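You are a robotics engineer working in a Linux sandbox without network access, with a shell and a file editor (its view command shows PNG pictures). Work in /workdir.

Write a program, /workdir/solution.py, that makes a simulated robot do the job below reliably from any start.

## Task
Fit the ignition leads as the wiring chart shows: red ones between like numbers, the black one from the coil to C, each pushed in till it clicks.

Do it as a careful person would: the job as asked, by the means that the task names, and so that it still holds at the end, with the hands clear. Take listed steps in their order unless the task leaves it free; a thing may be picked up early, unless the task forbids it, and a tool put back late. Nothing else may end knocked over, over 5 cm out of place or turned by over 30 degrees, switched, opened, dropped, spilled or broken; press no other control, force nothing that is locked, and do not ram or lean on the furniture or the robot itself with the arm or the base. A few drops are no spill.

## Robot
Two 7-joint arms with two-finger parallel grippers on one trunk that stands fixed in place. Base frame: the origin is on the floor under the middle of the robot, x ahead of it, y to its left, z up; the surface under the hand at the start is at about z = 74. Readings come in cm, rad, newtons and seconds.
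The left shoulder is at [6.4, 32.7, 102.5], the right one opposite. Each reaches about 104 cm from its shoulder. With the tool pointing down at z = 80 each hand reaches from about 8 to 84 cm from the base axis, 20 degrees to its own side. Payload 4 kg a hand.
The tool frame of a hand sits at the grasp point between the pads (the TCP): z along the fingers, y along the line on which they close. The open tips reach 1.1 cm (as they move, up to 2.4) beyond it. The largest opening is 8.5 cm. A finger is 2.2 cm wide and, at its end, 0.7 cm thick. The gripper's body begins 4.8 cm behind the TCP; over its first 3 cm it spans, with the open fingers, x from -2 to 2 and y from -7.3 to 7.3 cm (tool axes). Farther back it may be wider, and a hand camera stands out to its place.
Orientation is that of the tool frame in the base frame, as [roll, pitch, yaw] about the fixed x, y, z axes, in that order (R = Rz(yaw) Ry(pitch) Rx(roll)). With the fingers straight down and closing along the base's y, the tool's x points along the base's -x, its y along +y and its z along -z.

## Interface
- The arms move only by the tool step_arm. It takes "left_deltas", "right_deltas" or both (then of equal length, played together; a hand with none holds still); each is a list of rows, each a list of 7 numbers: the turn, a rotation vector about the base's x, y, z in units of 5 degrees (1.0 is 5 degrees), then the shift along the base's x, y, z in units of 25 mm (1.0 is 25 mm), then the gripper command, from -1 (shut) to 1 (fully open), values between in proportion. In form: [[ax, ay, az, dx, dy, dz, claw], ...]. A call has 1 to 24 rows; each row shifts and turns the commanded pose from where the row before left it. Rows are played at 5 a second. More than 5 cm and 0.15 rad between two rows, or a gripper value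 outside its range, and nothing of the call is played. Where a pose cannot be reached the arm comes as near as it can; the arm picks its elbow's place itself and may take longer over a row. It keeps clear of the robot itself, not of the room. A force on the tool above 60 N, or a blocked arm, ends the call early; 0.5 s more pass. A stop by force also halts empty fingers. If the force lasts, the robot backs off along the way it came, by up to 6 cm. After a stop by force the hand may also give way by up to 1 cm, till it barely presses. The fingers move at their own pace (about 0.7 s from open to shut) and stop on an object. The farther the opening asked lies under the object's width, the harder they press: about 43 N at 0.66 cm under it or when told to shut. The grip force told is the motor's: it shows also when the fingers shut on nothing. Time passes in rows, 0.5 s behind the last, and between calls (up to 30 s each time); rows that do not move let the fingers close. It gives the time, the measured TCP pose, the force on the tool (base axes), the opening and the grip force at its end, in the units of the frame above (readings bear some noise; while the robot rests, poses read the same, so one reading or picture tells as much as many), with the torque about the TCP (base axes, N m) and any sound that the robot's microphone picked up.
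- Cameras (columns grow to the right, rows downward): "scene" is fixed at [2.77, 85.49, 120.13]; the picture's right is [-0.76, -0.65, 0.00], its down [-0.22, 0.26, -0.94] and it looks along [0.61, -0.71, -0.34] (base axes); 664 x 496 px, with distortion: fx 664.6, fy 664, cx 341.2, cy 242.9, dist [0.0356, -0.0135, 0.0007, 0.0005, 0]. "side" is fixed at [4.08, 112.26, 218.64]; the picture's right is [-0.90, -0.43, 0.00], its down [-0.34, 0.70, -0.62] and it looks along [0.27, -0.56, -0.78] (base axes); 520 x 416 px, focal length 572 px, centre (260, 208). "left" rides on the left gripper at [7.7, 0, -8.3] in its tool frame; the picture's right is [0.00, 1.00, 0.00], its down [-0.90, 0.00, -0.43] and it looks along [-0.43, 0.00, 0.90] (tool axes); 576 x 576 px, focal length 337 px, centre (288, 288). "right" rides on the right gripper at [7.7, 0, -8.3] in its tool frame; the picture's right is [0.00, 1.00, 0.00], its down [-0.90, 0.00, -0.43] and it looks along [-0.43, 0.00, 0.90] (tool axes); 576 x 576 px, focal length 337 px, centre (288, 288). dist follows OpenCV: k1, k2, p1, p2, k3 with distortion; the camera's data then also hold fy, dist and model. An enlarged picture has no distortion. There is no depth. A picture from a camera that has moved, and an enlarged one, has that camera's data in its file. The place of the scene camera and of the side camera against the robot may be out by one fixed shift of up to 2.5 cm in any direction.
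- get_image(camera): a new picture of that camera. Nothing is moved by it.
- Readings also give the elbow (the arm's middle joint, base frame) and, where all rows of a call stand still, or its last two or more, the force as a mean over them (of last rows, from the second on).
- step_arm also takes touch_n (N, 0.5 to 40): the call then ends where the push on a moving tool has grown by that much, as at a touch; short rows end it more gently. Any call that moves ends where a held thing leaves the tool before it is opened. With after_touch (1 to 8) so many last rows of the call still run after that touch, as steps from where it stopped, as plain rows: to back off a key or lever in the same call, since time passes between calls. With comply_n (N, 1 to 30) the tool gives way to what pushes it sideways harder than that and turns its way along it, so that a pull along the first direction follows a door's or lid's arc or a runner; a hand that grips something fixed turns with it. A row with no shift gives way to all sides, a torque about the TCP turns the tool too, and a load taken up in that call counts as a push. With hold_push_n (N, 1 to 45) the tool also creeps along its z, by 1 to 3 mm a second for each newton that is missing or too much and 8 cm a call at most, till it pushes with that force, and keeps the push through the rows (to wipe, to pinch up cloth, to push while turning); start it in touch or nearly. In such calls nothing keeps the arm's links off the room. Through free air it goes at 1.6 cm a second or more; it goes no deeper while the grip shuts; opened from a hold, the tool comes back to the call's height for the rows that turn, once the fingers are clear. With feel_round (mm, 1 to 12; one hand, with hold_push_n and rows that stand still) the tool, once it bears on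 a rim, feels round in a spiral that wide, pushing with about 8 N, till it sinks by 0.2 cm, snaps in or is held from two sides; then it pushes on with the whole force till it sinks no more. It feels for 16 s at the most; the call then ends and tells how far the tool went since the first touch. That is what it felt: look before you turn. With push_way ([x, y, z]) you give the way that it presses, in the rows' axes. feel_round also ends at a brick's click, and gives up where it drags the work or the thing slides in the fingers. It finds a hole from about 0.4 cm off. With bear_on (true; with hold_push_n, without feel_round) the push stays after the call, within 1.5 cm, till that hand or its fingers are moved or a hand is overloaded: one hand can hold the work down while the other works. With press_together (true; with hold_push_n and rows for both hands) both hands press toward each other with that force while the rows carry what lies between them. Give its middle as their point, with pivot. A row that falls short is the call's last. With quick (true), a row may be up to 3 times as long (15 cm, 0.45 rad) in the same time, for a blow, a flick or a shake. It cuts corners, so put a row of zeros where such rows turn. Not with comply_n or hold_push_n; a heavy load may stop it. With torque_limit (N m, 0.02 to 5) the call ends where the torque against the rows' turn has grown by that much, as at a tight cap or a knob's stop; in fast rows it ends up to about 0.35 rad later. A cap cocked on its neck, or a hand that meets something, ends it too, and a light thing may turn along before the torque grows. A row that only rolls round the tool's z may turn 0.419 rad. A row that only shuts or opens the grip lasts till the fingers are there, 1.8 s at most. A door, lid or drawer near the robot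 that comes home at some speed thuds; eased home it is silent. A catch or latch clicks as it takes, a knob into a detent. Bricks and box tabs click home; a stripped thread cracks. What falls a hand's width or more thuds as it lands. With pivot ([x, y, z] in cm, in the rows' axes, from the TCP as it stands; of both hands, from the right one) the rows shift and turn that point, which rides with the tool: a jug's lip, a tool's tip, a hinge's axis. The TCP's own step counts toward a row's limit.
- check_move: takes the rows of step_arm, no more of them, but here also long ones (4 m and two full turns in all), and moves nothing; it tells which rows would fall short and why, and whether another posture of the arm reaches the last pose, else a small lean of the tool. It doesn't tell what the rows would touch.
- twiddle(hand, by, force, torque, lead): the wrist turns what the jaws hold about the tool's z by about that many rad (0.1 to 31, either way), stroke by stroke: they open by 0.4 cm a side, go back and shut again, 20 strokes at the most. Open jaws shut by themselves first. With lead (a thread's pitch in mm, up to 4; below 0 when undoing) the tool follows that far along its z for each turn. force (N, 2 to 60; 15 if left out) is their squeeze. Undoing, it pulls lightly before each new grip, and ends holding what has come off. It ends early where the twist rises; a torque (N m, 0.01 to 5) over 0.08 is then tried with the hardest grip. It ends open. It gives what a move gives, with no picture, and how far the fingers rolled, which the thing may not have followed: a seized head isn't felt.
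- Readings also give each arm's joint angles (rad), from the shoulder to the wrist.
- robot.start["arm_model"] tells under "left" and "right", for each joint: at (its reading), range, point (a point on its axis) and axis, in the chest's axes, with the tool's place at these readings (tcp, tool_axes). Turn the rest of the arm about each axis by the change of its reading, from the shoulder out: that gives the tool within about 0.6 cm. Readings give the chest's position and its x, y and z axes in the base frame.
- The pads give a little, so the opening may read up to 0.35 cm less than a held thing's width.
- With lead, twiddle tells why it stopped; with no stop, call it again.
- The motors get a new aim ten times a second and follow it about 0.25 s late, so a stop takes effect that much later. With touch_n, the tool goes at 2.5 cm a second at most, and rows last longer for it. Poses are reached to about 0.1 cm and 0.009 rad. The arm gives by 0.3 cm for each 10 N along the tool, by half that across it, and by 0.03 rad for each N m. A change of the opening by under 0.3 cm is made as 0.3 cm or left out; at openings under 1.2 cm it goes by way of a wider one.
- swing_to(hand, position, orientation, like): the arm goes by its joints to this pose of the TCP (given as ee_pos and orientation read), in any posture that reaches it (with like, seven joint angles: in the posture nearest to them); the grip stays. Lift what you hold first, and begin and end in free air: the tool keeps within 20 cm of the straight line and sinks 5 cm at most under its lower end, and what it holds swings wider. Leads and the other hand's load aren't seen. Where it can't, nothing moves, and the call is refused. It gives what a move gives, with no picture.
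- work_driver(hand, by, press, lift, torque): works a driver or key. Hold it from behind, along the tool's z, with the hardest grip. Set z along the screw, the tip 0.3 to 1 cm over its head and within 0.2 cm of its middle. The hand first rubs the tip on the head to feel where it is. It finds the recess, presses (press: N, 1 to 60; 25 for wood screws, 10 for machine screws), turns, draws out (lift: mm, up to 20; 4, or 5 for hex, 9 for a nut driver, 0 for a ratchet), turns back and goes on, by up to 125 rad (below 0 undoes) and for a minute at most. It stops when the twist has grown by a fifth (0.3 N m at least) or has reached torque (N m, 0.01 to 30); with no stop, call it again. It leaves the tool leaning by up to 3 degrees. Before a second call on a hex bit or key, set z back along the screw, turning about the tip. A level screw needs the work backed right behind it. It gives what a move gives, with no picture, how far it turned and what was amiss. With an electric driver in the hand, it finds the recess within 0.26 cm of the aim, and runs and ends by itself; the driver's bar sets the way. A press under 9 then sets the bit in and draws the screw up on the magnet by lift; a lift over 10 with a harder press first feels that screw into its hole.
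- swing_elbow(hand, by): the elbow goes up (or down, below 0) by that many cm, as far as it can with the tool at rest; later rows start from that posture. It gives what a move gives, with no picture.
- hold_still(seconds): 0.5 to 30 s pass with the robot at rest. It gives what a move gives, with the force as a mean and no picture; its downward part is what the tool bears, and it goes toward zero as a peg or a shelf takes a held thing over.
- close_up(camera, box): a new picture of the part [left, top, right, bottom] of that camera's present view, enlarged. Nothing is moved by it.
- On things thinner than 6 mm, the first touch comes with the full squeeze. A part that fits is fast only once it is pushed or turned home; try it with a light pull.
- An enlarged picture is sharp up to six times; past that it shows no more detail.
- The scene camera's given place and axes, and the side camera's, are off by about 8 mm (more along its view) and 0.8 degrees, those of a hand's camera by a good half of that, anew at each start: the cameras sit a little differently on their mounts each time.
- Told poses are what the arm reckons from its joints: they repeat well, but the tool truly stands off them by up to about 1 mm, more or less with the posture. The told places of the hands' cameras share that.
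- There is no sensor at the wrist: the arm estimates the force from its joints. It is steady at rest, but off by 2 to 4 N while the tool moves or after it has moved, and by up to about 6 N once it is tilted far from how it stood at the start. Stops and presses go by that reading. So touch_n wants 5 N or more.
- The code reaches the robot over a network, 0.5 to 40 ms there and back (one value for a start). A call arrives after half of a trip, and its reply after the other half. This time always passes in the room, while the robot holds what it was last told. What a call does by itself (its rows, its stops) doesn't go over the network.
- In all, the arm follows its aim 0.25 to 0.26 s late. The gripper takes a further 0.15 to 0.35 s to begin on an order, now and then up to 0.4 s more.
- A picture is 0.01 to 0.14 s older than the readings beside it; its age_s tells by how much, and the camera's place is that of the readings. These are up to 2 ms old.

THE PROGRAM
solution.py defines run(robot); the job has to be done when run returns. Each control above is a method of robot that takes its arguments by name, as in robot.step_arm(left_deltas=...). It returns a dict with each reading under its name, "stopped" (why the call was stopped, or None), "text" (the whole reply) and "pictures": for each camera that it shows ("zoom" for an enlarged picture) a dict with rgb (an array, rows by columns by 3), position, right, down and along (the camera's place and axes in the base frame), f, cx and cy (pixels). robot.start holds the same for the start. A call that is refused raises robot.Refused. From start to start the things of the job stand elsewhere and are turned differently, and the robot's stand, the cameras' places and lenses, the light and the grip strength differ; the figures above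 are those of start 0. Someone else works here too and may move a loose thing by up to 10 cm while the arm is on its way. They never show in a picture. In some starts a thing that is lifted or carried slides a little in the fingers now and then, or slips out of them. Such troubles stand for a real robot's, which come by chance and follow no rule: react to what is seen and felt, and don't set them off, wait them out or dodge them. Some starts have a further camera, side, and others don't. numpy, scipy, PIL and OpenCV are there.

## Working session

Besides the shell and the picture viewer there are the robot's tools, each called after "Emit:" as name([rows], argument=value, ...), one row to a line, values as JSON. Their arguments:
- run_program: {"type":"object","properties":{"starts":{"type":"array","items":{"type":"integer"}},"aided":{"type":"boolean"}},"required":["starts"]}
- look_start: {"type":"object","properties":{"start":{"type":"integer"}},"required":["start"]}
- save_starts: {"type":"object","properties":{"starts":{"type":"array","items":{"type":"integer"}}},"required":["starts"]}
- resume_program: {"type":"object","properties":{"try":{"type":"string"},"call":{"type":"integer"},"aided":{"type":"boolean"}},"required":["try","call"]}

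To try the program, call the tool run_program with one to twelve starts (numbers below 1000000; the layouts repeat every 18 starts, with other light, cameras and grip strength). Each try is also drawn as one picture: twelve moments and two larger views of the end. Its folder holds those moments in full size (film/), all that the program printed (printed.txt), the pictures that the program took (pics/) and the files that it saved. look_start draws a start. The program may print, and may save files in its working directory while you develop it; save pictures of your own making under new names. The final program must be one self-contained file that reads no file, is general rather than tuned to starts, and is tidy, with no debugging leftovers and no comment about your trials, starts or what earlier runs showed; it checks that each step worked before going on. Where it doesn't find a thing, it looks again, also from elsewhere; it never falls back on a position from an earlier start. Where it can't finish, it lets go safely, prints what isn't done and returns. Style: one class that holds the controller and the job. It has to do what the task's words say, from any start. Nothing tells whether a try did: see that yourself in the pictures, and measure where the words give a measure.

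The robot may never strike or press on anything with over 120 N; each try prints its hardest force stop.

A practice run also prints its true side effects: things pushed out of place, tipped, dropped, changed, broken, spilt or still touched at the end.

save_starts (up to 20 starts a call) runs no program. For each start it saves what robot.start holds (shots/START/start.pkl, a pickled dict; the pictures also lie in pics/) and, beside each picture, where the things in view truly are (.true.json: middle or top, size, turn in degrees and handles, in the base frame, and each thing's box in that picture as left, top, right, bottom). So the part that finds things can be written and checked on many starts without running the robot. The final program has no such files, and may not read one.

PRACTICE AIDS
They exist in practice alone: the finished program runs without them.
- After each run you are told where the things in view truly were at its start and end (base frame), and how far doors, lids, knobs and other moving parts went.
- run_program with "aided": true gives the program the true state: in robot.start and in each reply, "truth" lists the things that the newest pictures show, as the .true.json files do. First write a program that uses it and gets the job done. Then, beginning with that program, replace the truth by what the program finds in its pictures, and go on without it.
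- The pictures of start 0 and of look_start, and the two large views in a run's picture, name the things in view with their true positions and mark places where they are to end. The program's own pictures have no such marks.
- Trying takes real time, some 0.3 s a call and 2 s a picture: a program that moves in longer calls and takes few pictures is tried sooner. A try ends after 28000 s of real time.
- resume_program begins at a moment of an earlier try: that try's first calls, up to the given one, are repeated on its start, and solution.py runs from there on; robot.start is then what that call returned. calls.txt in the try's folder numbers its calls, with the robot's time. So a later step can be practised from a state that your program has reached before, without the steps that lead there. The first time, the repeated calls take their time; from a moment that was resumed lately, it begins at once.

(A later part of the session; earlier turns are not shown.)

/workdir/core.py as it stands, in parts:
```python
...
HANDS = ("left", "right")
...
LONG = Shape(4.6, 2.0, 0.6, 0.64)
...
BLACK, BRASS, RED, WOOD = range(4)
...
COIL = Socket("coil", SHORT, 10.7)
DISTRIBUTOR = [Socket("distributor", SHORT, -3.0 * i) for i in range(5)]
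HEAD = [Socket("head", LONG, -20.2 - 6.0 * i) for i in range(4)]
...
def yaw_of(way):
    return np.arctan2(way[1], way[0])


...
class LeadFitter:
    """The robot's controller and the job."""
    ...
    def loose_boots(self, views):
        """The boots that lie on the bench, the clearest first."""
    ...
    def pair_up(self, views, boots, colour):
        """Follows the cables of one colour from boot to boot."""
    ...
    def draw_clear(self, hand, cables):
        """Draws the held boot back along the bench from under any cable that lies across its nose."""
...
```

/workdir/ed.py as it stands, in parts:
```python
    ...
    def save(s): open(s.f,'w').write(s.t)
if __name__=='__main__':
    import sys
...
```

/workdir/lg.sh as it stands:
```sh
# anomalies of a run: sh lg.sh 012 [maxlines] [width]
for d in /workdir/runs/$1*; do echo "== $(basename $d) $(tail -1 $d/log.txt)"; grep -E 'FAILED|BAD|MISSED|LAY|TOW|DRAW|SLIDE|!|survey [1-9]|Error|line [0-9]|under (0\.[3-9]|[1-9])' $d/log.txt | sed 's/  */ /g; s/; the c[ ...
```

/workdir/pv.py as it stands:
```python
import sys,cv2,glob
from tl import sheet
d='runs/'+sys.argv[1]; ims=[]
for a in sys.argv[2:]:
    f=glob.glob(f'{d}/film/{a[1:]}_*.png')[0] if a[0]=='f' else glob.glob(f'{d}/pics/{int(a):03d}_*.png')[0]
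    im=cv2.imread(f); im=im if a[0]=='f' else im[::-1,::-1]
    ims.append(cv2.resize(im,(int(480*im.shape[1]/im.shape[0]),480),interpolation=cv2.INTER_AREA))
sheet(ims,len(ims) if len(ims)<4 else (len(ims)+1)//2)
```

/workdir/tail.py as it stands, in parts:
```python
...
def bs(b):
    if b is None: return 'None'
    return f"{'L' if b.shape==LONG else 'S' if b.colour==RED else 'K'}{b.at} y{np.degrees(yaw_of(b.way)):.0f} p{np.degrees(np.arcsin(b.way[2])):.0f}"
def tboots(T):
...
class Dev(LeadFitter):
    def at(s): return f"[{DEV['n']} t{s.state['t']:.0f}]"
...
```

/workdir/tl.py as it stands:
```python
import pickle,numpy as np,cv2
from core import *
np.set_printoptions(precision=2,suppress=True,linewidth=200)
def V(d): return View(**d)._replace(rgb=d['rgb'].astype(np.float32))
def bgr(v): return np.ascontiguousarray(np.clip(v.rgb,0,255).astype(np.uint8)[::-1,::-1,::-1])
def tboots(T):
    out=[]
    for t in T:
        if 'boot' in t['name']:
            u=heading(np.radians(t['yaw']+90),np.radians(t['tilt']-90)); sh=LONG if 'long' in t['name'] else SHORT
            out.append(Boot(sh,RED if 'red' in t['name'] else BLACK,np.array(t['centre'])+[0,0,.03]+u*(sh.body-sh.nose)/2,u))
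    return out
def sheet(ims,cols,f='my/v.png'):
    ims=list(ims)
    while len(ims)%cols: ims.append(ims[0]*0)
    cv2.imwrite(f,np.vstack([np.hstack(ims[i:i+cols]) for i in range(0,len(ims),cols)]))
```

Emit:
run_program(starts=[3,4,5,6,8,9,11], aided=true)

```text
start 3: the program ran to its end; ended at 480 s after 484 calls; force stops 0; side effects: none; picture: runs/013_start3/film.png
truly, at the start (base frame, cm): coil lead middle [52.3, 34.7, 74.4]; short black lead boot middle [63.1, 35.2, 74.8], turned -118.0 degrees; short black lead boot middle [57.8, 25.3, 74.8], turned -118.0 degrees; plug lead middle [40.4, 13.2, 74.6]; short red lead boot middle [53.0, 16.7, 74.8], turned -99.0 degrees; long red lead boot middle [50.2, 4.7, 74.9], turned -102.0 degrees; plug lead middle [46.9, 5.4, 74.4]; short red lead boot middle [59.7, 7.3, 74.8], turned -106.0 degrees; long red lead boot middle [56.1, -3.4, 74.8], turned -106.0 degrees; plug lead middle [45.5, -19.3, 74.4]; short red lead boot middle [58.1, -16.6, 74.8], turned -103.0 degrees; long red lead boot middle [55.2, -27.4, 74.8], turned -103.0 degrees; plug lead middle [50.3, -41.8, 74.4]; short red lead boot middle [60.5, -33.9, 74.8], turned -77.0 degrees; long red lead boot middle [62.6, -45.0, 74.8], turned -77.0 degrees
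truly, at the end (base frame, cm): coil lead middle [54.4, 17.1, 78.1]; short black lead boot middle [63.6, 22.5, 79.0], turned -90.0 degrees; short black lead boot middle [63.6, 11.8, 79.0], turned -90.0 degrees; plug lead middle [53.7, -7.3, 77.6]; short red lead boot middle [63.6, 5.8, 79.0], turned -90.0 degrees; long red lead boot middle [63.2, -20.4, 79.0], turned -91.0 degrees; plug lead middle [52.5, 0.2, 76.7]; short red lead boot middle [63.6, 8.8, 79.0], turned -90.0 degrees; long red lead boot middle [63.1, -8.5, 79.0], turned -91.0 degrees; plug lead middle [52.2, -7.3, 77.3]; short red lead boot middle [63.6, -0.2, 79.0], turned -90.0 degrees; long red lead boot middle [63.2, -14.5, 79.0], turned -90.0 degrees; plug lead middle [54.5, -11.6, 78.5]; short red lead boot middle [63.6, 2.8, 79.0], turned -89.0 degrees; long red lead boot middle [63.2, -26.5, 79.0], turned -91.0 degrees

start 4: the program ran to its end; ended at 435 s after 434 calls; force stops 0; side effects: none; picture: runs/013_start4/film.png
truly, at the start (base frame, cm): coil lead middle [33.8, 37.6, 74.4]; short black lead boot middle [42.6, 43.8, 74.8], turned -86.0 degrees; short black lead boot middle [43.3, 32.6, 74.8], turned -86.0 degrees; plug lead middle [26.4, 6.9, 74.5]; short red lead boot middle [34.7, 16.6, 74.8], turned -63.0 degrees; long red lead boot middle [38.0, 8.7, 74.9], turned -51.0 degrees; plug lead middle [37.2, 7.5, 74.4]; short red lead boot middle [49.9, 9.4, 74.8], turned -107.0 degrees; long red lead boot middle [46.4, -1.3, 74.8], turned -105.0 degrees; plug lead middle [37.4, -13.2, 74.4]; short red lead boot middle [49.0, -7.6, 74.8], turned -89.0 degrees; long red lead boot middle [48.8, -18.8, 74.8], turned -89.0 degrees; plug lead middle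 [41.0, -28.2, 74.4]; short red lead boot middle [53.9, -27.2, 74.8], turned -110.0 degrees; long red lead boot middle [49.6, -37.5, 74.8], turned -110.0 degrees
truly, at the end (base frame, cm): coil lead middle [44.3, 27.1, 78.1]; short black lead boot middle [53.5, 32.5, 79.0], turned -90.0 degrees; short black lead boot middle [53.6, 21.8, 79.0], turned -91.0 degrees; plug lead middle [42.4, 10.5, 77.7]; short red lead boot middle [53.6, 18.8, 79.0], turned -89.0 degrees; long red lead boot middle [53.2, 1.5, 79.0], turned -91.0 degrees; plug lead middle [42.4, 2.9, 76.7]; short red lead boot middle [53.6, 9.8, 79.0], turned -90.0 degrees; long red lead boot middle [53.2, -4.5, 79.0], turned -90.0 degrees; plug lead middle [43.8, 2.8, 77.6]; short red lead boot middle [53.6, 15.8, 79.0], turned -89.0 degrees; long red lead boot middle [53.2, -10.4, 79.0], turned -91.0 degrees; plug lead middle [44.5, -1.7, 78.4]; short red lead boot middle [53.6, 12.8, 79.0], turned -89.0 degrees; long red lead boot middle [53.1, -16.4, 79.0], turned -91.0 degrees

start 5: the program ran to its end; ended at 463 s after 462 calls; force stops 0; side effects: none; picture: runs/013_start5/film.png
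truly, at the start (base frame, cm): coil lead middle [27.1, 25.6, 74.4]; short black lead boot middle [34.7, 33.3, 74.8], turned -76.0 degrees; short black lead boot middle [37.5, 22.5, 74.8], turned -75.0 degrees; plug lead middle [32.0, 4.3, 74.4]; short red lead boot middle [38.9, 15.1, 74.8], turned -56.0 degrees; long red lead boot middle [43.6, 7.2, 74.8], turned -47.0 degrees; plug lead middle [36.3, 5.4, 74.6]; short red lead boot middle [47.7, 10.8, 74.8], turned -89.0 degrees; long red lead boot middle [47.9, 0.4, 74.9], turned -86.0 degrees; plug lead middle [35.2, -11.7, 74.4]; short red lead boot middle [46.7, -5.9, 74.8], turned -88.0 degrees; long red lead boot middle [46.7, -17.1, 74.8], turned -88.0 degrees; plug lead middle [40.8, -37.3, 74.4]; short red lead boot middle [50.0, -28.2, 74.8], turned -70.0 degrees; long red lead boot middle [53.4, -38.9, 74.8], turned -70.0 degrees
truly, at the end (base frame, cm): coil lead middle [44.4, 27.2, 78.1]; short black lead boot middle [53.6, 32.5, 79.0], turned -90.0 degrees; short black lead boot middle [53.6, 21.8, 79.0], turned -91.0 degrees; plug lead middle [42.5, 10.4, 77.1]; short red lead boot middle [53.6, 18.8, 79.0], turned -90.0 degrees; long red lead boot middle [53.2, 1.5, 79.0], turned -91.0 degrees; plug lead middle [43.7, 2.8, 77.7]; short red lead boot middle [53.6, 15.7, 79.0], turned -88.0 degrees; long red lead boot middle [53.2, -10.5, 79.0], turned -91.0 degrees; plug lead middle [42.2, 3.0, 77.3]; short red lead boot middle [53.6, 9.8, 79.0], turned -90.0 degrees; long red lead boot middle [53.2, -4.5, 79.0], turned -90.0 degrees; plug lead middle [44.5, -1.6, 78.4]; short red lead boot middle [53.6, 12.8, 79.0], turned -89.0 degrees; long red lead boot middle [53.1, -16.5, 79.0], turned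 -91.0 degrees

start 6: the program ran to its end; ended at 466 s after 457 calls; force stops 0; side effects: none; picture: runs/013_start6/film.png
truly, at the start (base frame, cm): coil lead middle [46.1, 27.7, 74.4]; short black lead boot middle [56.9, 26.7, 74.8], turned -126.0 degrees; short black lead boot middle [50.3, 17.7, 74.8], turned -126.0 degrees; plug lead middle [40.2, 7.7, 74.4]; short red lead boot middle [52.6, 11.0, 74.8], turned -100.0 degrees; long red lead boot middle [50.3, 0.0, 74.8], turned -100.0 degrees; plug lead middle [48.1, -9.3, 74.4]; short red lead boot middle [60.0, -4.4, 74.8], turned -93.0 degrees; long red lead boot middle [59.1, -15.6, 74.8], turned -92.0 degrees; plug lead middle [41.7, -12.8, 74.6]; short red lead boot middle [54.3, -12.0, 74.8], turned -109.0 degrees; long red lead boot middle [50.9, -21.1, 74.8], turned -106.0 degrees; plug lead middle [42.1, -27.0, 74.4]; short red lead boot middle [54.6, -29.9, 74.8], turned -127.0 degrees; long red lead boot middle [47.5, -38.5, 74.8], turned -127.0 degrees
truly, at the end (base frame, cm): coil lead middle [54.4, 22.4, 78.1]; short black lead boot middle [63.6, 27.5, 79.0], turned -90.0 degrees; short black lead boot middle [63.6, 16.9, 79.0], turned -92.0 degrees; plug lead middle [52.4, 5.3, 77.4]; short red lead boot middle [63.6, 13.8, 79.0], turned -90.0 degrees; long red lead boot middle [63.2, -3.5, 79.0], turned -90.0 degrees; plug lead middle [54.5, -3.1, 77.2]; short red lead boot middle [63.6, 10.8, 79.0], turned -89.0 degrees; long red lead boot middle [63.2, -15.4, 79.0], turned -91.0 degrees; plug lead middle [54.6, -6.4, 77.7]; short red lead boot middle [63.6, 7.8, 78.9], turned -90.0 degrees; long red lead boot middle [63.2, -21.4, 79.0], turned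 -91.0 degrees; plug lead middle [52.0, -2.2, 78.0]; short red lead boot middle [63.6, 4.8, 79.0], turned -89.0 degrees; long red lead boot middle [63.1, -9.4, 79.0], turned -90.0 degrees

start 8: the program ran to its end; ended at 408 s after 400 calls; force stops 0; side effects: none; picture: runs/013_start8/film.png
truly, at the start (base frame, cm): coil lead middle [45.4, 46.1, 74.4]; short black lead boot middle [56.2, 46.9, 74.8], turned -117.0 degrees; short black lead boot middle [51.2, 36.9, 74.8], turned -117.0 degrees; plug lead middle [34.9, 29.7, 74.4]; short red lead boot middle [47.7, 30.2, 74.8], turned -112.0 degrees; long red lead boot middle [43.1, 20.0, 74.8], turned -112.0 degrees; plug lead middle [40.8, 15.4, 74.7]; short red lead boot middle [52.0, 20.4, 74.8], turned -87.0 degrees; long red lead boot middle [52.1, 9.2, 74.8], turned -87.0 degrees; plug lead middle [43.0, -6.4, 74.4]; short red lead boot middle [54.7, -0.9, 74.8], turned -89.0 degrees; long red lead boot middle [54.3, -12.1, 74.8], turned -89.0 degrees; plug lead middle [45.0, -26.4, 74.4]; short red lead boot middle [54.5, -17.7, 74.8], turned -72.0 degrees; long red lead boot middle [57.5, -28.5, 74.8], turned -72.0 degrees
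truly, at the end (base frame, cm): coil lead middle [49.4, 32.2, 78.1]; short black lead boot middle [58.6, 37.5, 79.0], turned -91.0 degrees; short black lead boot middle [58.6, 26.8, 79.0], turned -90.0 degrees; plug lead middle [47.4, 15.2, 77.5]; short red lead boot middle [58.6, 23.8, 79.0], turned -89.0 degrees; long red lead boot middle [58.2, 6.5, 79.0], turned -90.0 degrees; plug lead middle [48.8, 8.3, 77.6]; short red lead boot middle [58.6, 20.8, 79.0], turned -89.0 degrees; long red lead boot middle [58.1, -5.5, 79.0], turned -91.0 degrees; plug lead middle [47.2, 7.8, 77.1]; short red lead boot middle [58.6, 14.8, 79.0], turned -89.0 degrees; long red lead boot middle [58.2, 0.5, 79.0], turned -90.0 degrees; plug lead middle [49.5, 3.4, 78.5]; short red lead boot middle [58.6, 17.8, 79.0], turned -89.0 degrees; long red lead boot middle [58.1, -11.5, 79.0], turned -91.0 degrees

start 9: the program ran to its end; ended at 472 s after 472 calls; force stops 0; side effects: none; picture: runs/013_start9/film.png
truly, at the start (base frame, cm): coil lead middle [38.5, 24.9, 74.4]; short black lead boot middle [46.3, 32.3, 74.8], turned -78.0 degrees; short black lead boot middle [48.7, 21.4, 74.8], turned -77.0 degrees; plug lead middle [37.2, 11.0, 74.4]; short red lead boot middle [49.9, 12.8, 74.8], turned -107.0 degrees; long red lead boot middle [46.3, 2.2, 74.8], turned -107.0 degrees; plug lead middle [32.8, -11.0, 74.4]; short red lead boot middle [44.1, -4.7, 74.8], turned -85.0 degrees; long red lead boot middle [44.5, -15.9, 74.8], turned -85.0 degrees; plug lead middle [37.2, -26.7, 74.4]; short red lead boot middle [48.9, -22.5, 74.8], turned -97.0 degrees; long red lead boot middle [48.5, -33.6, 74.8], turned -97.0 degrees; plug lead middle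 [33.3, -31.7, 74.6]; short red lead boot middle [45.7, -29.7, 74.8], turned -104.0 degrees; long red lead boot middle [43.4, -38.5, 74.8], turned -97.0 degrees
truly, at the end (base frame, cm): coil lead middle [44.4, 12.1, 78.2]; short black lead boot middle [53.6, 17.5, 79.0], turned -90.0 degrees; short black lead boot middle [53.6, 6.8, 79.0], turned -90.0 degrees; plug lead middle [42.0, -12.0, 78.3]; short red lead boot middle [53.6, -5.2, 79.0], turned -89.0 degrees; long red lead boot middle [53.1, -19.5, 79.0], turned -90.0 degrees; plug lead middle [42.6, -4.6, 76.7]; short red lead boot middle [53.6, 3.8, 79.0], turned -89.0 degrees; long red lead boot middle [53.2, -13.5, 79.0], turned -90.0 degrees; plug lead middle [44.6, -16.8, 77.8]; short red lead boot middle [53.6, -2.2, 79.0], turned -89.0 degrees; long red lead boot middle [53.2, -31.4, 79.0], turned -91.0 degrees; plug lead middle [43.7, -12.2, 77.7]; short red lead boot middle [53.6, 0.8, 79.0], turned -89.0 degrees; long red lead boot middle [53.2, -25.4, 79.0], turned -91.0 degrees

start 11: the program ran to its end; ended at 416 s after 417 calls; force stops 0; side effects: none; picture: runs/013_start11/film.png
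truly, at the start (base frame, cm): coil lead middle [36.3, 26.9, 74.4]; short black lead boot middle [47.1, 26.0, 74.8], turned -126.0 degrees; short black lead boot middle [40.6, 16.9, 74.8], turned -126.0 degrees; plug lead middle [25.5, 7.9, 74.4]; short red lead boot middle [38.2, 10.7, 74.8], turned -102.0 degrees; long red lead boot middle [35.2, -0.2, 74.8], turned -101.0 degrees; plug lead middle [37.9, 0.4, 74.4]; short red lead boot middle [49.9, 5.2, 74.8], turned -93.0 degrees; long red lead boot middle [48.9, -6.0, 74.8], turned -93.0 degrees; plug lead middle [34.8, -17.5, 74.4]; short red lead boot middle [46.0, -11.2, 74.8], turned -85.0 degrees; long red lead boot middle [46.5, -22.4, 74.8], turned -85.0 degrees; plug lead middle [33.8, -25.1, 74.6]; short red lead boot middle [45.1, -19.3, 74.8], turned -87.0 degrees; long red lead boot middle [45.6, -29.3, 74.8], turned -83.0 degrees
truly, at the end (base frame, cm): coil lead middle [44.4, 22.3, 78.1]; short black lead boot middle [53.6, 27.5, 79.0], turned -90.0 degrees; short black lead boot middle [53.6, 16.8, 79.0], turned -91.0 degrees; plug lead middle [44.2, -0.9, 77.6]; short red lead boot middle [53.6, 10.8, 78.9], turned -93.0 degrees; long red lead boot middle [53.2, -15.4, 79.0], turned -91.0 degrees; plug lead middle [43.0, 3.4, 76.8]; short red lead boot middle [53.6, 13.7, 79.0], turned -88.0 degrees; long red lead boot middle [53.2, -3.5, 79.0], turned -90.0 degrees; plug lead middle [44.5, -6.6, 78.6]; short red lead boot middle [53.6, 7.8, 79.0], turned -89.0 degrees; long red lead boot middle [53.2, -21.5, 79.0], turned -90.0 degrees; plug lead middle [42.1, -2.1, 77.8]; short red lead boot middle [53.6, 4.8, 79.0], turned -90.0 degrees; long red lead boot middle [53.2, -9.5, 79.0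], turned -91.0 degrees
```

```bash
cd /workdir && sh lg.sh 013
```

```text
== 013_start11 [417 t416] END seated 10
 [348 t352] SLIDE 4 True crowd 1.0
 [350 t357] DRAW 5.3
== 013_start3 [484 t480] END seated 10
 [38 t53] LAY left [59. 7.48 76.64] S[59.46 9.76] y-23 p0
 [295 t302] LAY right [ 57.45 -16.38 76.67] S[ 56.43 -13.24] y-23 p0
 [393 t395] LAY right [ 59.9 -34.09 76.64] S[ 46.42 -22.23] y23 p0
== 013_start4 [434 t435] END seated 10
 [198 t213] DRAW 1.4
 [346 t352] LAY right [ 53.25 -26.98 76.65] S[ 48.51 -20.26] y-23 p0
== 013_start5 [462 t462] END seated 10
 [115 t129] DRAW 1.3
 [115 t129] LAY left [42.23 6.02 76.96] L[49.45 5.8] y-0 p0
 [372 t375] LAY right [ 49.29 -28.45 76.6 ] S[ 46.29 -22.18] y23 p0
== 013_start6 [457 t466] END seated 10
 [76 t92] SLIDE 4 True crowd 1.0
 [193 t207] DRAW 1.6
 [193 t207] LAY right [48.18 0.38 76.99] L[45.54 -0.22] y-0 p0
 [366 t376] LAY right [ 54.17 -29.43 76.74] S[ 46.48 -22.23] y-23 p0
== 013_start8 [400 t408] END seated 10
== 013_start9 [472 t472] END seated 10
 [35 t50] LAY left [45.75 2.32 76.68] L[42.54 5.77] y23 p0
 [135 t148] LAY right [ 44.99 -29.44 76.67] S[ 41.53 -25.23] y-0 p0
 [160 t171] LAY right [ 48.17 -22.45 76.7 ] S[ 48.53 -20.23] y-23 p0
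 [341 t355] SLIDE 4 True crowd 0.4
 [343 t358] DRAW 1.3
```

Emit:
run_program(starts=[12,13,14,15,16,17], aided=true)

```text
start 12: the program ran to its end; ended at 611 s after 612 calls; force stops 0; side effects: none; picture: runs/014_start12/film.png
truly, at the start (base frame, cm): coil lead middle [33.8, 35.6, 74.4]; short black lead boot middle [44.5, 34.6, 74.8], turned -127.0 degrees; short black lead boot middle [37.9, 25.6, 74.8], turned -126.0 degrees; plug lead middle [24.0, 9.5, 74.4]; short red lead boot middle [34.9, 16.3, 74.8], turned -83.0 degrees; long red lead boot middle [35.9, 5.2, 74.8], turned -83.0 degrees; plug lead middle [26.9, -7.0, 74.4]; short red lead boot middle [38.0, -0.5, 74.8], turned -84.0 degrees; long red lead boot middle [38.7, -11.6, 74.8], turned -84.0 degrees; plug lead middle [29.1, -13.2, 74.6]; short red lead boot middle [40.0, -6.7, 74.8], turned -85.0 degrees; long red lead boot middle [41.2, -17.9, 74.8], turned -86.0 degrees; plug lead middle [41.7, -36.9, 74.4]; short red lead boot middle [54.6, -35.9, 74.8], turned -110.0 degrees; long red lead boot middle [50.3, -46.2, 74.8], turned -110.0 degrees
truly, at the end (base frame, cm): coil lead middle [39.4, 17.1, 78.2]; short black lead boot middle [48.6, 22.5, 79.0], turned -90.0 degrees; short black lead boot middle [48.6, 11.8, 79.0], turned -90.0 degrees; plug lead middle [37.3, 0.3, 77.6]; short red lead boot middle [48.6, 8.8, 79.0], turned -89.0 degrees; long red lead boot middle [48.2, -8.5, 79.0], turned -90.0 degrees; plug lead middle [37.2, -7.1, 77.3]; short red lead boot middle [48.6, -0.2, 79.0], turned -90.0 degrees; long red lead boot middle [48.2, -14.5, 79.0], turned -90.0 degrees; plug lead middle [39.0, -7.9, 77.3]; short red lead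 boot middle [48.6, 5.8, 79.0], turned -89.0 degrees; long red lead boot middle [48.1, -20.4, 79.0], turned -91.0 degrees; plug lead middle [39.5, -11.7, 78.4]; short red lead boot middle [48.6, 2.8, 79.0], turned -89.0 degrees; long red lead boot middle [48.2, -26.5, 79.0], turned -91.0 degrees

start 13: the program ran to its end; ended at 397 s after 407 calls; force stops 0; side effects: none; picture: runs/014_start13/film.png
truly, at the start (base frame, cm): coil lead middle [26.8, 43.5, 74.4]; short black lead boot middle [37.5, 44.8, 74.8], turned -114.0 degrees; short black lead boot middle [33.0, 34.6, 74.8], turned -114.0 degrees; plug lead middle [27.6, 17.4, 74.4]; short red lead boot middle [40.5, 17.1, 74.8], turned -116.0 degrees; long red lead boot middle [35.2, 7.2, 74.8], turned -116.0 degrees; plug lead middle [33.0, -5.4, 74.4]; short red lead boot middle [45.1, -1.6, 74.8], turned -98.0 degrees; long red lead boot middle [43.5, -12.6, 74.8], turned -97.0 degrees; plug lead middle [26.2, -5.8, 74.6]; short red lead boot middle [38.9, -6.3, 74.8], turned -117.0 degrees; long red lead boot middle [33.7, -16.2, 74.8], turned -117.0 degrees; plug lead middle [26.6, -21.7, 74.4]; short red lead boot middle [39.5, -21.4, 74.8], turned -113.0 degrees; long red lead boot middle [34.7, -31.6, 74.8], turned -113.0 degrees
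truly, at the end (base frame, cm): coil lead middle [39.4, 27.2, 78.1]; short black lead boot middle [48.6, 32.5, 79.0], turned -90.0 degrees; short black lead boot middle [48.6, 21.8, 79.0], turned -91.0 degrees; plug lead middle [37.3, 10.3, 77.4]; short red lead boot middle [48.6, 18.8, 79.0], turned -90.0 degrees; long red lead boot middle [48.1, 1.5, 79.0], turned -90.0 degrees; plug lead middle [39.7, 1.5, 77.0]; short red lead boot middle [48.5, 15.7, 79.0], turned -87.0 degrees; long red lead boot middle [48.2, -10.5, 79.0], turned -91.0 degrees; plug lead middle [39.9, -2.2, 77.7]; short red lead boot middle [48.6, 12.8, 78.9], turned -91.0 degrees; long red lead boot middle [48.2, -16.4, 79.0], turned -91.0 degrees; plug lead middle [37.1, 2.7, 78.0]; short red lead boot middle [48.6, 9.8, 79.0], turned -89.0 degrees; long red lead boot middle [48.2, -4.5, 79.0], turned -90.0 degrees

start 14: the program ran to its end; ended at 514 s after 497 calls; force stops 0; side effects: none; picture: runs/014_start14/film.png
truly, at the start (base frame, cm): coil lead middle [38.5, 33.0, 74.4]; short black lead boot middle [48.3, 37.4, 74.8], turned -97.0 degrees; short black lead boot middle [47.0, 26.3, 74.8], turned -97.0 degrees; plug lead middle [29.8, 7.4, 74.5]; short red lead boot middle [42.9, 6.8, 74.8], turned -116.0 degrees; long red lead boot middle [37.1, -2.8, 74.8], turned -115.0 degrees; plug lead middle [35.9, -6.1, 74.4]; short red lead boot middle [47.1, 0.3, 74.8], turned -85.0 degrees; long red lead boot middle [47.7, -10.9, 74.8], turned -85.0 degrees; plug lead middle [30.7, -24.3, 74.4]; short red lead boot middle [38.6, -14.1, 74.8], turned -62.0 degrees; long red lead boot middle [43.4, -24.3, 74.8], turned -62.0 degrees; plug lead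 middle [45.4, -36.2, 74.4]; short red lead boot middle [58.1, -38.2, 74.8], turned -124.0 degrees; long red lead boot middle [51.6, -47.3, 74.8], turned -124.0 degrees
truly, at the end (base frame, cm): coil lead middle [44.4, 17.2, 78.1]; short black lead boot middle [53.6, 22.5, 79.0], turned -90.0 degrees; short black lead boot middle [53.6, 11.9, 79.0], turned -91.0 degrees; plug lead middle [44.2, -5.8, 77.7]; short red lead boot middle [53.6, 5.9, 78.9], turned -94.0 degrees; long red lead boot middle [53.2, -20.4, 79.0], turned -92.0 degrees; plug lead middle [42.8, -1.4, 76.8]; short red lead boot middle [53.6, 8.7, 79.0], turned -87.0 degrees; long red lead boot middle [53.2, -8.5, 79.0], turned -90.0 degrees; plug lead middle [42.0, -7.2, 78.5]; short red lead boot middle [53.6, -0.2, 79.0], turned -89.0 degrees; long red lead boot middle [53.2, -14.5, 79.0], turned -90.0 degrees; plug lead middle [44.5, -11.6, 78.1]; short red lead boot middle [53.6, 2.8, 79.0], turned -88.0 degrees; long red lead boot middle [53.2, -26.4, 79.0], turned -91.0 degrees

start 15: the program ran to its end; ended at 479 s after 483 calls; force stops 0; side effects: none; picture: runs/014_start15/film.png
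truly, at the start (base frame, cm): coil lead middle [49.6, 14.6, 74.4]; short black lead boot middle [58.3, 21.1, 74.8], turned -84.0 degrees; short black lead boot middle [59.4, 9.9, 74.8], turned -84.0 degrees; plug lead middle [39.4, -1.3, 74.6]; short red lead boot middle [51.3, 3.3, 74.8], turned -93.0 degrees; long red lead boot middle [50.5, -7.4, 74.9], turned -91.0 degrees; plug lead middle [44.9, -7.3, 74.4]; short red lead boot middle [56.7, -2.3, 74.8], turned -92.0 degrees; long red lead boot middle [56.0, -13.5, 74.8], turned -92.0 degrees; plug lead middle [41.4, -19.2, 74.4]; short red lead boot middle [54.3, -20.4, 74.8], turned -119.0 degrees; long red lead boot middle [48.3, -29.8, 74.8], turned -120.0 degrees; plug lead middle [37.2, -43.0, 74.4]; short red lead boot middle [48.3, -36.4, 74.8], turned -84.0 degrees; long red lead boot middle [49.0, -47.6, 74.8], turned -84.0 degrees
truly, at the end (base frame, cm): coil lead middle [54.4, 12.2, 78.1]; short black lead boot middle [63.6, 17.5, 79.0], turned -90.0 degrees; short black lead boot middle [63.6, 6.9, 79.0], turned -91.0 degrees; plug lead middle [52.2, -12.1, 77.4]; short red lead boot middle [63.6, -5.2, 79.0], turned -90.0 degrees; long red lead boot middle [63.2, -19.5, 79.0], turned -90.0 degrees; plug lead middle [52.4, -4.6, 77.4]; short red lead boot middle [63.6, 3.8, 79.0], turned -90.0 degrees; long red lead boot middle [63.2, -13.5, 79.0], turned -90.0 degrees; plug lead middle [53.7, -12.1, 78.1]; short red lead boot middle [63.6, 0.8, 79.0], turned -89.0 degrees; long red lead boot middle [63.2, -25.4, 79.0], turned -91.0 degrees; plug lead middle [54.5, -16.8, 78.5]; short red lead boot middle [63.6, -2.2, 79.0], turned -87.0 degrees; long red lead boot middle [63.2, -31.4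, 79.0], turned -91.0 degrees

start 16: the program ran to its end; ended at 565 s after 550 calls; force stops 0; side effects: none; picture: runs/014_start16/film.png
truly, at the start (base frame, cm): coil lead middle [47.3, 27.1, 74.4]; short black lead boot middle [58.0, 29.0, 74.8], turned -111.0 degrees; short black lead boot middle [54.0, 18.6, 74.8], turned -111.0 degrees; plug lead middle [40.4, 6.7, 74.4]; short red lead boot middle [51.6, 13.2, 74.8], turned -84.0 degrees; long red lead boot middle [52.2, 2.0, 74.8], turned -84.0 degrees; plug lead middle [47.0, -21.3, 74.4]; short red lead boot middle [58.0, -15.4, 74.8], turned -87.0 degrees; long red lead boot middle [59.1, -26.4, 74.8], turned -89.0 degrees; plug lead middle [48.4, -22.0, 74.6]; short red lead boot middle [61.7, -22.1, 74.8], turned -113.0 degrees; long red lead boot middle [55.8, -31.8, 74.9], turned -112.0 degrees; plug lead middle [42.2, -38.1, 74.4]; short red lead boot middle [55.1, -37.8, 74.8], turned -113.0 degrees; long red lead boot middle [50.2, -47.9, 74.8], turned -113.0 degrees
truly, at the end (base frame, cm): coil lead middle [54.4, 12.1, 78.0]; short black lead boot middle [63.6, 17.5, 79.0], turned -90.0 degrees; short black lead boot middle [63.6, 6.8, 79.0], turned -90.0 degrees; plug lead middle [52.4, -4.7, 77.5]; short red lead boot middle [63.6, 3.8, 79.0], turned -88.0 degrees; long red lead boot middle [63.2, -13.5, 79.0], turned -90.0 degrees; plug lead middle [53.7, -12.2, 77.4]; short red lead boot middle [63.5, 0.8, 79.0], turned -88.0 degrees; long red lead boot middle [63.2, -25.4, 79.0], turned -91.0 degrees; plug lead middle [52.2, -12.3, 76.9]; short red lead boot middle [63.5, -5.2, 79.0], turned -90.0 degrees; long red lead boot middle [63.2, -19.5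, 79.0], turned -91.0 degrees; plug lead middle [54.6, -16.8, 78.3]; short red lead boot middle [63.6, -2.2, 79.0], turned -89.0 degrees; long red lead boot middle [63.2, -31.5, 79.0], turned -90.0 degrees

start 17: the program ran to its end; ended at 461 s after 456 calls; force stops 0; side effects: none; picture: runs/014_start17/film.png
truly, at the start (base frame, cm): coil lead middle [45.6, 39.3, 74.4]; short black lead boot middle [56.4, 38.2, 74.8], turned -127.0 degrees; short black lead boot middle [49.6, 29.2, 74.8], turned -127.0 degrees; plug lead middle [31.2, 17.9, 74.7]; short red lead boot middle [41.5, 24.2, 74.8], turned -82.0 degrees; long red lead boot middle [42.8, 18.3, 74.9], turned -60.0 degrees; plug lead middle [34.3, 8.7, 74.4]; short red lead boot middle [47.1, 7.3, 74.8], turned -121.0 degrees; long red lead boot middle [41.0, -2.2, 74.8], turned -121.0 degrees; plug lead middle [32.5, -20.2, 74.4]; short red lead boot middle [39.7, -9.5, 74.8], turned -59.0 degrees; long red lead boot middle [45.2, -19.3, 74.8], turned -59.0 degrees; plug lead middle [46.3, -41.0, 74.4]; short red lead boot middle [55.1, -31.6, 74.8], turned -68.0 degrees; long red lead boot middle [58.9, -42.2, 74.8], turned -68.0 degrees
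truly, at the end (base frame, cm): coil lead middle [44.4, 22.2, 78.1]; short black lead boot middle [53.6, 27.5, 79.0], turned -90.0 degrees; short black lead boot middle [53.6, 16.8, 79.0], turned -91.0 degrees; plug lead middle [42.1, -2.1, 77.3]; short red lead boot middle [53.6, 4.8, 79.0], turned -89.0 degrees; long red lead boot middle [53.1, -9.5, 79.0], turned -90.0 degrees; plug lead middle [42.4, 5.5, 77.2]; short red lead boot middle [53.6, 13.8, 79.0], turned -91.0 degrees; long red lead boot middle [53.1, -3.5, 79.0], turned -90.0 degrees; plug lead middle [43.6, -2.1, 78.1]; short red lead boot middle [53.6, 10.8, 79.0], turned -89.0 degrees; long red lead boot middle [53.1, -15.4, 79.0], turned -91.0 degrees; plug lead middle [44.5, -6.7, 78.5]; short red lead boot middle [53.6, 7.8, 79.0], turned -88.0 degrees; long red lead boot middle [53.2, -21.4, 79.0], turned -91.0 degrees
```

```bash
cd /workdir && sh lg.sh 014 24; cp core.py core_014.py
```

```text
== 014_start12 [612 t611] END seated 10
 [36 t52] LAY left [37.34 -0.57 76.6 ] S[43.56 -0.29] y23 p0
 [137 t148] SLIDE 4 True crowd 0.3
 [149 t164] pick left FAILED S[40.45 -2.28 74.83] y24 p2 [0.87] w 2.68 0.1 z 92.1 true S[40.38 -2.15 74.8 ] y24 p0
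 [149 t164] LAY right [ 38.92 -19. 83.59] L[ 36.66 -21.32] y0 p0
 [181 t197] SLIDE 4 True crowd 1.0
 [183 t200] DRAW 2.3
 ! 412 421.1 ['(right hand): touch; the '] [('right', [54.15, -35.7, 78.35], [-1.4, -1.4, -0.7], 2.72)]
 [413 t423] pick right FAILED S[ 55.58 -36.06 74.84] y-19 p1 [0.63, 0.93, 0.96, 0.97, 0.48, 0.96, 0.96, 0.82] w 2.72 0.1 z 92.08 true S[ 55.
 [422 t425] TOW S[ 55.71 -36.06] y-22 p0 1
 ! 425 433.9 ['(right hand): touch; the '] [('right', [50.21, -34.45, 81.23], [-2.7, -3.3, -0.7], 2.72)]
 ! 446 451.8 ['(right hand): touch; the '] [('right', [54.1, -35.78, 77.53], [-1.4, -3.5, 0.0], 2.72)]
 [447 t454] pick right FAILED S[ 55.57 -36.14 74.83] y-20 p1 [0.65, 0.82] w 2.72 0.0 z 92.1 true S[ 55.4 -36.19 74.8 ] y-20 p0
 [456 t456] TOW S[ 55.71 -36.06] y-22 p0 3
 ! 459 464.7 ['(right hand): touch; the '] [('right', [48.16, -33.43, 81.93], [0.2, -3.1, -1.7], 2.72)]
 ! 480 483.2 ['(right hand): touch; the '] [('right', [54.06, -35.88, 77.42], [-2.3, -3.3, 0.2], 2.72)]
 [481 t485] pick right FAILED S[ 55.6 -36.15 74.84] y-20 p0 [0.85, 0.75] w 2.72 0.0 z 92.01 true S[ 55.4 -36.19 74.8 ] y-20 p0
 [490 t488] TOW S[ 55.71 -36.06] y-22 p0 5
 [519 t525] LAY right [ 46.02 -32.34 76.63] S[ 41.68 -25.3] y-23 p0
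== 014_start13 [407 t397] END seated 10
 [263 t263] DRAW 0.5
== 014_start14 [497 t514] END seated 10
 [115 t128] SLIDE 4 True crowd 1.0
 [194 t207] SLIDE 4 True crowd 1.0
 ! 196 210.2 ['(left hand): the held thing left the tool'] [('left', [46.04, 0.63, 83.43], [-0.3, -0.4, -0.4], 0.0)]
 [220 t232] SLIDE 4 True crowd 0.6
 [370 t384] LAY right [ 57.57 -37.88 76.66] S[ 43.49 -24.2] y-23 p0
 [432 t452] grip BAD L[ 1.84 0. -1.83] y-0 p-1 -> L[ 1.77 -0.05 -2.19] y-0 p12 [0.68, 1.0] true L[ 1.66 -0.09 -2.1 ] y-5 p12
 [433 t454] LAY right [ 48.65 -26.44 86.04] L[ 47.49 -23.21] y-23 p0
 ! 435 460.0 ['(right hand): touch; the'] [('right', [45.69, -22.4, 77.6], [1.5, 0.5, 0.5], 1.56)]
 [460 t484] SLIDE 4 True crowd 1.0
== 014_start15 [483 t479] END seated 10
 [112 t122] LAY right [ 55.38 -13.52 76.65] L[ 58.56 -16.19] y0 p0
 [137 t144] LAY right [ 53.71 -20.03 76.74] S[ 47.58 -21.21] y-23 p0
 [323 t323] SLIDE 4 True crowd 0.4
 [395 t398] LAY right [ 47.67 -36.55 76.7 ] S[ 43.58 -24.22] y0 p0
== 014_start16 [550 t565] END seated 10
 [38 t51] LAY right [ 61.09 -21.8 76.72] S[ 58.4 -10.27] y-23 p0
 [68 t86] SLIDE 4 True crowd 1.0
 ! 79 100.7 ['(right hand): the held thing left the tool'] [('left', [57.7, -9.9, 85.0], [1.2, -0.2, -1.2], 1.56), ('right', [54.46, -28.0, 
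 [79 t101] LAY left [57.7 -9.9 85. ] S[ 57.4 -10.27] y0 p0
 [108 t133] SLIDE 4 True crowd 1.0
 ! 110 136.0 ['(right hand): touch; the '] [('right', [54.16, -26.76, 77.56], [-0.7, 0.4, 2.3], 1.35)]
 [110 t136] DRAW 0.5
 [146 t174] grip BAD L[ 1.94 -0. -2.14] y-0 p-3 -> L[ 1.16 0.05 -2.77] y-0 p-1 [0.27, 0.92] true L[ 1.13 0.01 -2.79] y-1 p-1
 [147 t175] LAY right [ 58.44 -19.55 86.12] L[ 58.41 -19.27] y0 p0
 ! 149 180.6 ['(right hand): touch; the'] [('right', [56.43, -19.22, 77.6], [-1.8, 0.2, 2.2], 1.29)]
 [231 t263] SLIDE 4 True crowd 1.1
 [444 t468] LAY right [ 54.48 -37.54 76.62] S[ 43.41 -24.29] y-23 p0
[469 t484] survey 1 boots 3 leads 0 seated 8
[478 t490] survey 2 boots 2 leads 1 seated 8
== 014_start17 [456 t461] END seated 10
 [36 t54] LAY left [39.17 -9.99 76.63] S[ 37.49 -11.21] y0 p0
 [217 t227] SLIDE 4 True crowd 0.4
 [219 t230] DRAW 0.3
 [294 t304] DRAW 0.7
 [366 t374] LAY right [ 54.5 -31.92 76.75] S[ 46.49 -22.21] y23 p0
```

```bash
cd /workdir && cat > sv.py <<'E'
import sys,glob,cv2,numpy as np
from tl import sheet
ims=[]
for a in sys.argv[1:]:
    if 'start' in a: fs=sorted(glob.glob('runs/'+a+'/s*.jpg')); continue
    f=min(fs,key=lambda f:abs(int(f[-8:-4])-int(a))); ims.append(cv2.resize(cv2.imread(f),None,fx=.62,fy=.62,interpolation=cv2.INTER_AREA))
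sheet(ims,2)
E
python3 sv.py 014_start12 26 125 403 490 014_start16 26 435 460 478
```

```text
(no output)
```

View /workdir/my/v.png

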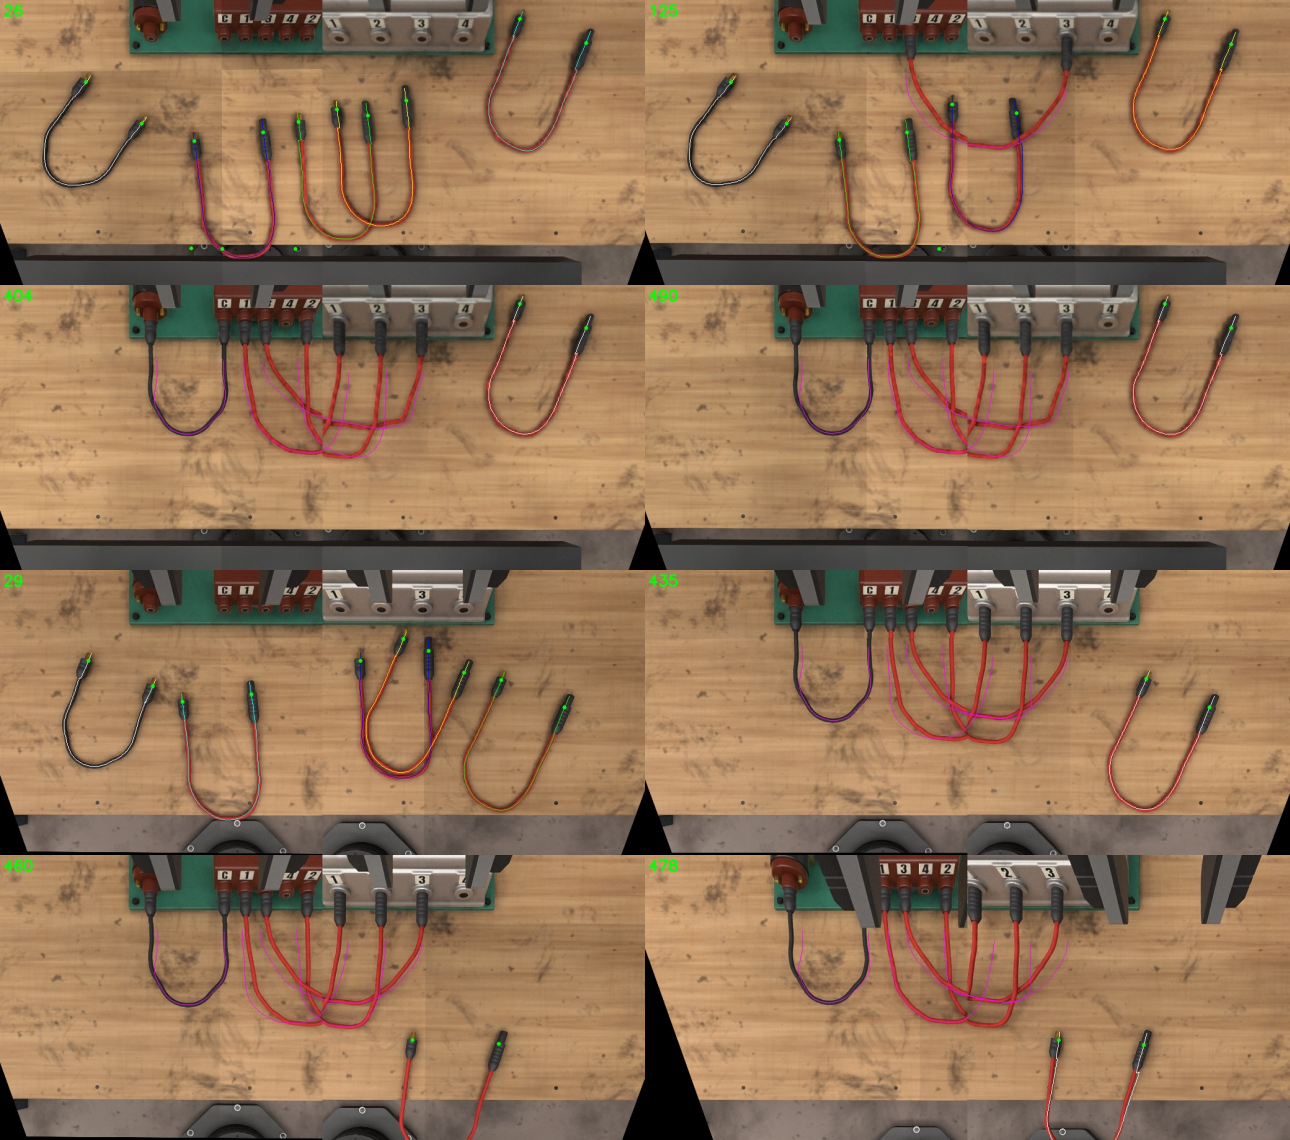

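```bash
cd /workdir && cat > off.py <<'E'
import sys,glob
from tl import *
class R: start={}
def load(run,n):
    fs=glob.glob(f'runs/{run}/s*.pkl'); f=min(fs,key=lambda f:abs(int(f[-8:-4])-n)); d=pickle.load(open(f,'rb'))
    L=LeadFitter(R); L.origin,L.axes=d['origin'],d['axes']; D,H=DISTRIBUTOR,HEAD
    L.wiring=[(D[1],H[0]),(D[2],H[2]),(D[3],H[3]),(D[4],H[1]),(COIL,D[0])]
    L.seated={s for p in L.wiring for s in p if s.y in d['seated']}
    vs=[V(v) for v in d['views']]
    L.pose=lambda h:(vs[HANDS.index(h)].eye+[7.7,0,-8.3],L.axes)
    return L,vs,d
def bs(b): return f"{'L' if b.shape==LONG else 'S' if b.colour==RED else 'K'}{b.at} y{np.degrees(yaw_of(b.way)):.0f}"
if __name__=='__main__':
    import core
    L,vs,d=load(sys.argv[1],int(sys.argv[2]))
    o=core.spot_boots
    def sp(*a):
        r=o(*a); print([(round(float(s),2),bs(b)) for s,b in r]); return r
    core.spot_boots=sp
    B=L.loose_boots(vs); print('true',[bs(b) for b in tboots(d['truth']) if b.at[2]<78])
    print([[bs(b) for b in l.boots] for c in (BLACK,RED) for l in L.pair_up(vs,B,c)])
    sheet([cv2.resize(bgr(v),(700,700),interpolation=cv2.INTER_AREA) for v in vs],2)
E
python3 off.py 014_start16 469; python3 off.py 014_start16 460
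```

```text
[(0.24, 'K[72.   68.44 74.85] y60'), (0.22, 'K[74.84 55.21 74.85] y-98'), (0.2, 'K[74.16 54.89 74.85] y-15'), (0.16, 'L[71.5  62.7  74.85] y-68')]
[(1.0, 'S[ 43.59 -23.76  74.85] y-8'), (0.87, 'L[ 43.38 -37.88  74.85] y-15')]
true ['S[ 43.74 -23.83  74.82] y-9', 'L[ 43.24 -37.9   74.83] y-18']
[]
[(0.96, 'S[ 43.39 -23.96  74.85] y-8'), (0.21, 'K[79.79 55.36 74.85] y7')]
[(1.0, 'S[ 43.59 -23.76  74.85] y-8'), (0.83, 'L[ 42.98 -37.68  74.85] y-15'), (0.15, 'L[ 31.58 -34.96  74.85] y172')]
true ['S[ 43.74 -23.83  74.82] y-9', 'L[ 43.24 -37.9   74.83] y-18']
[]
```

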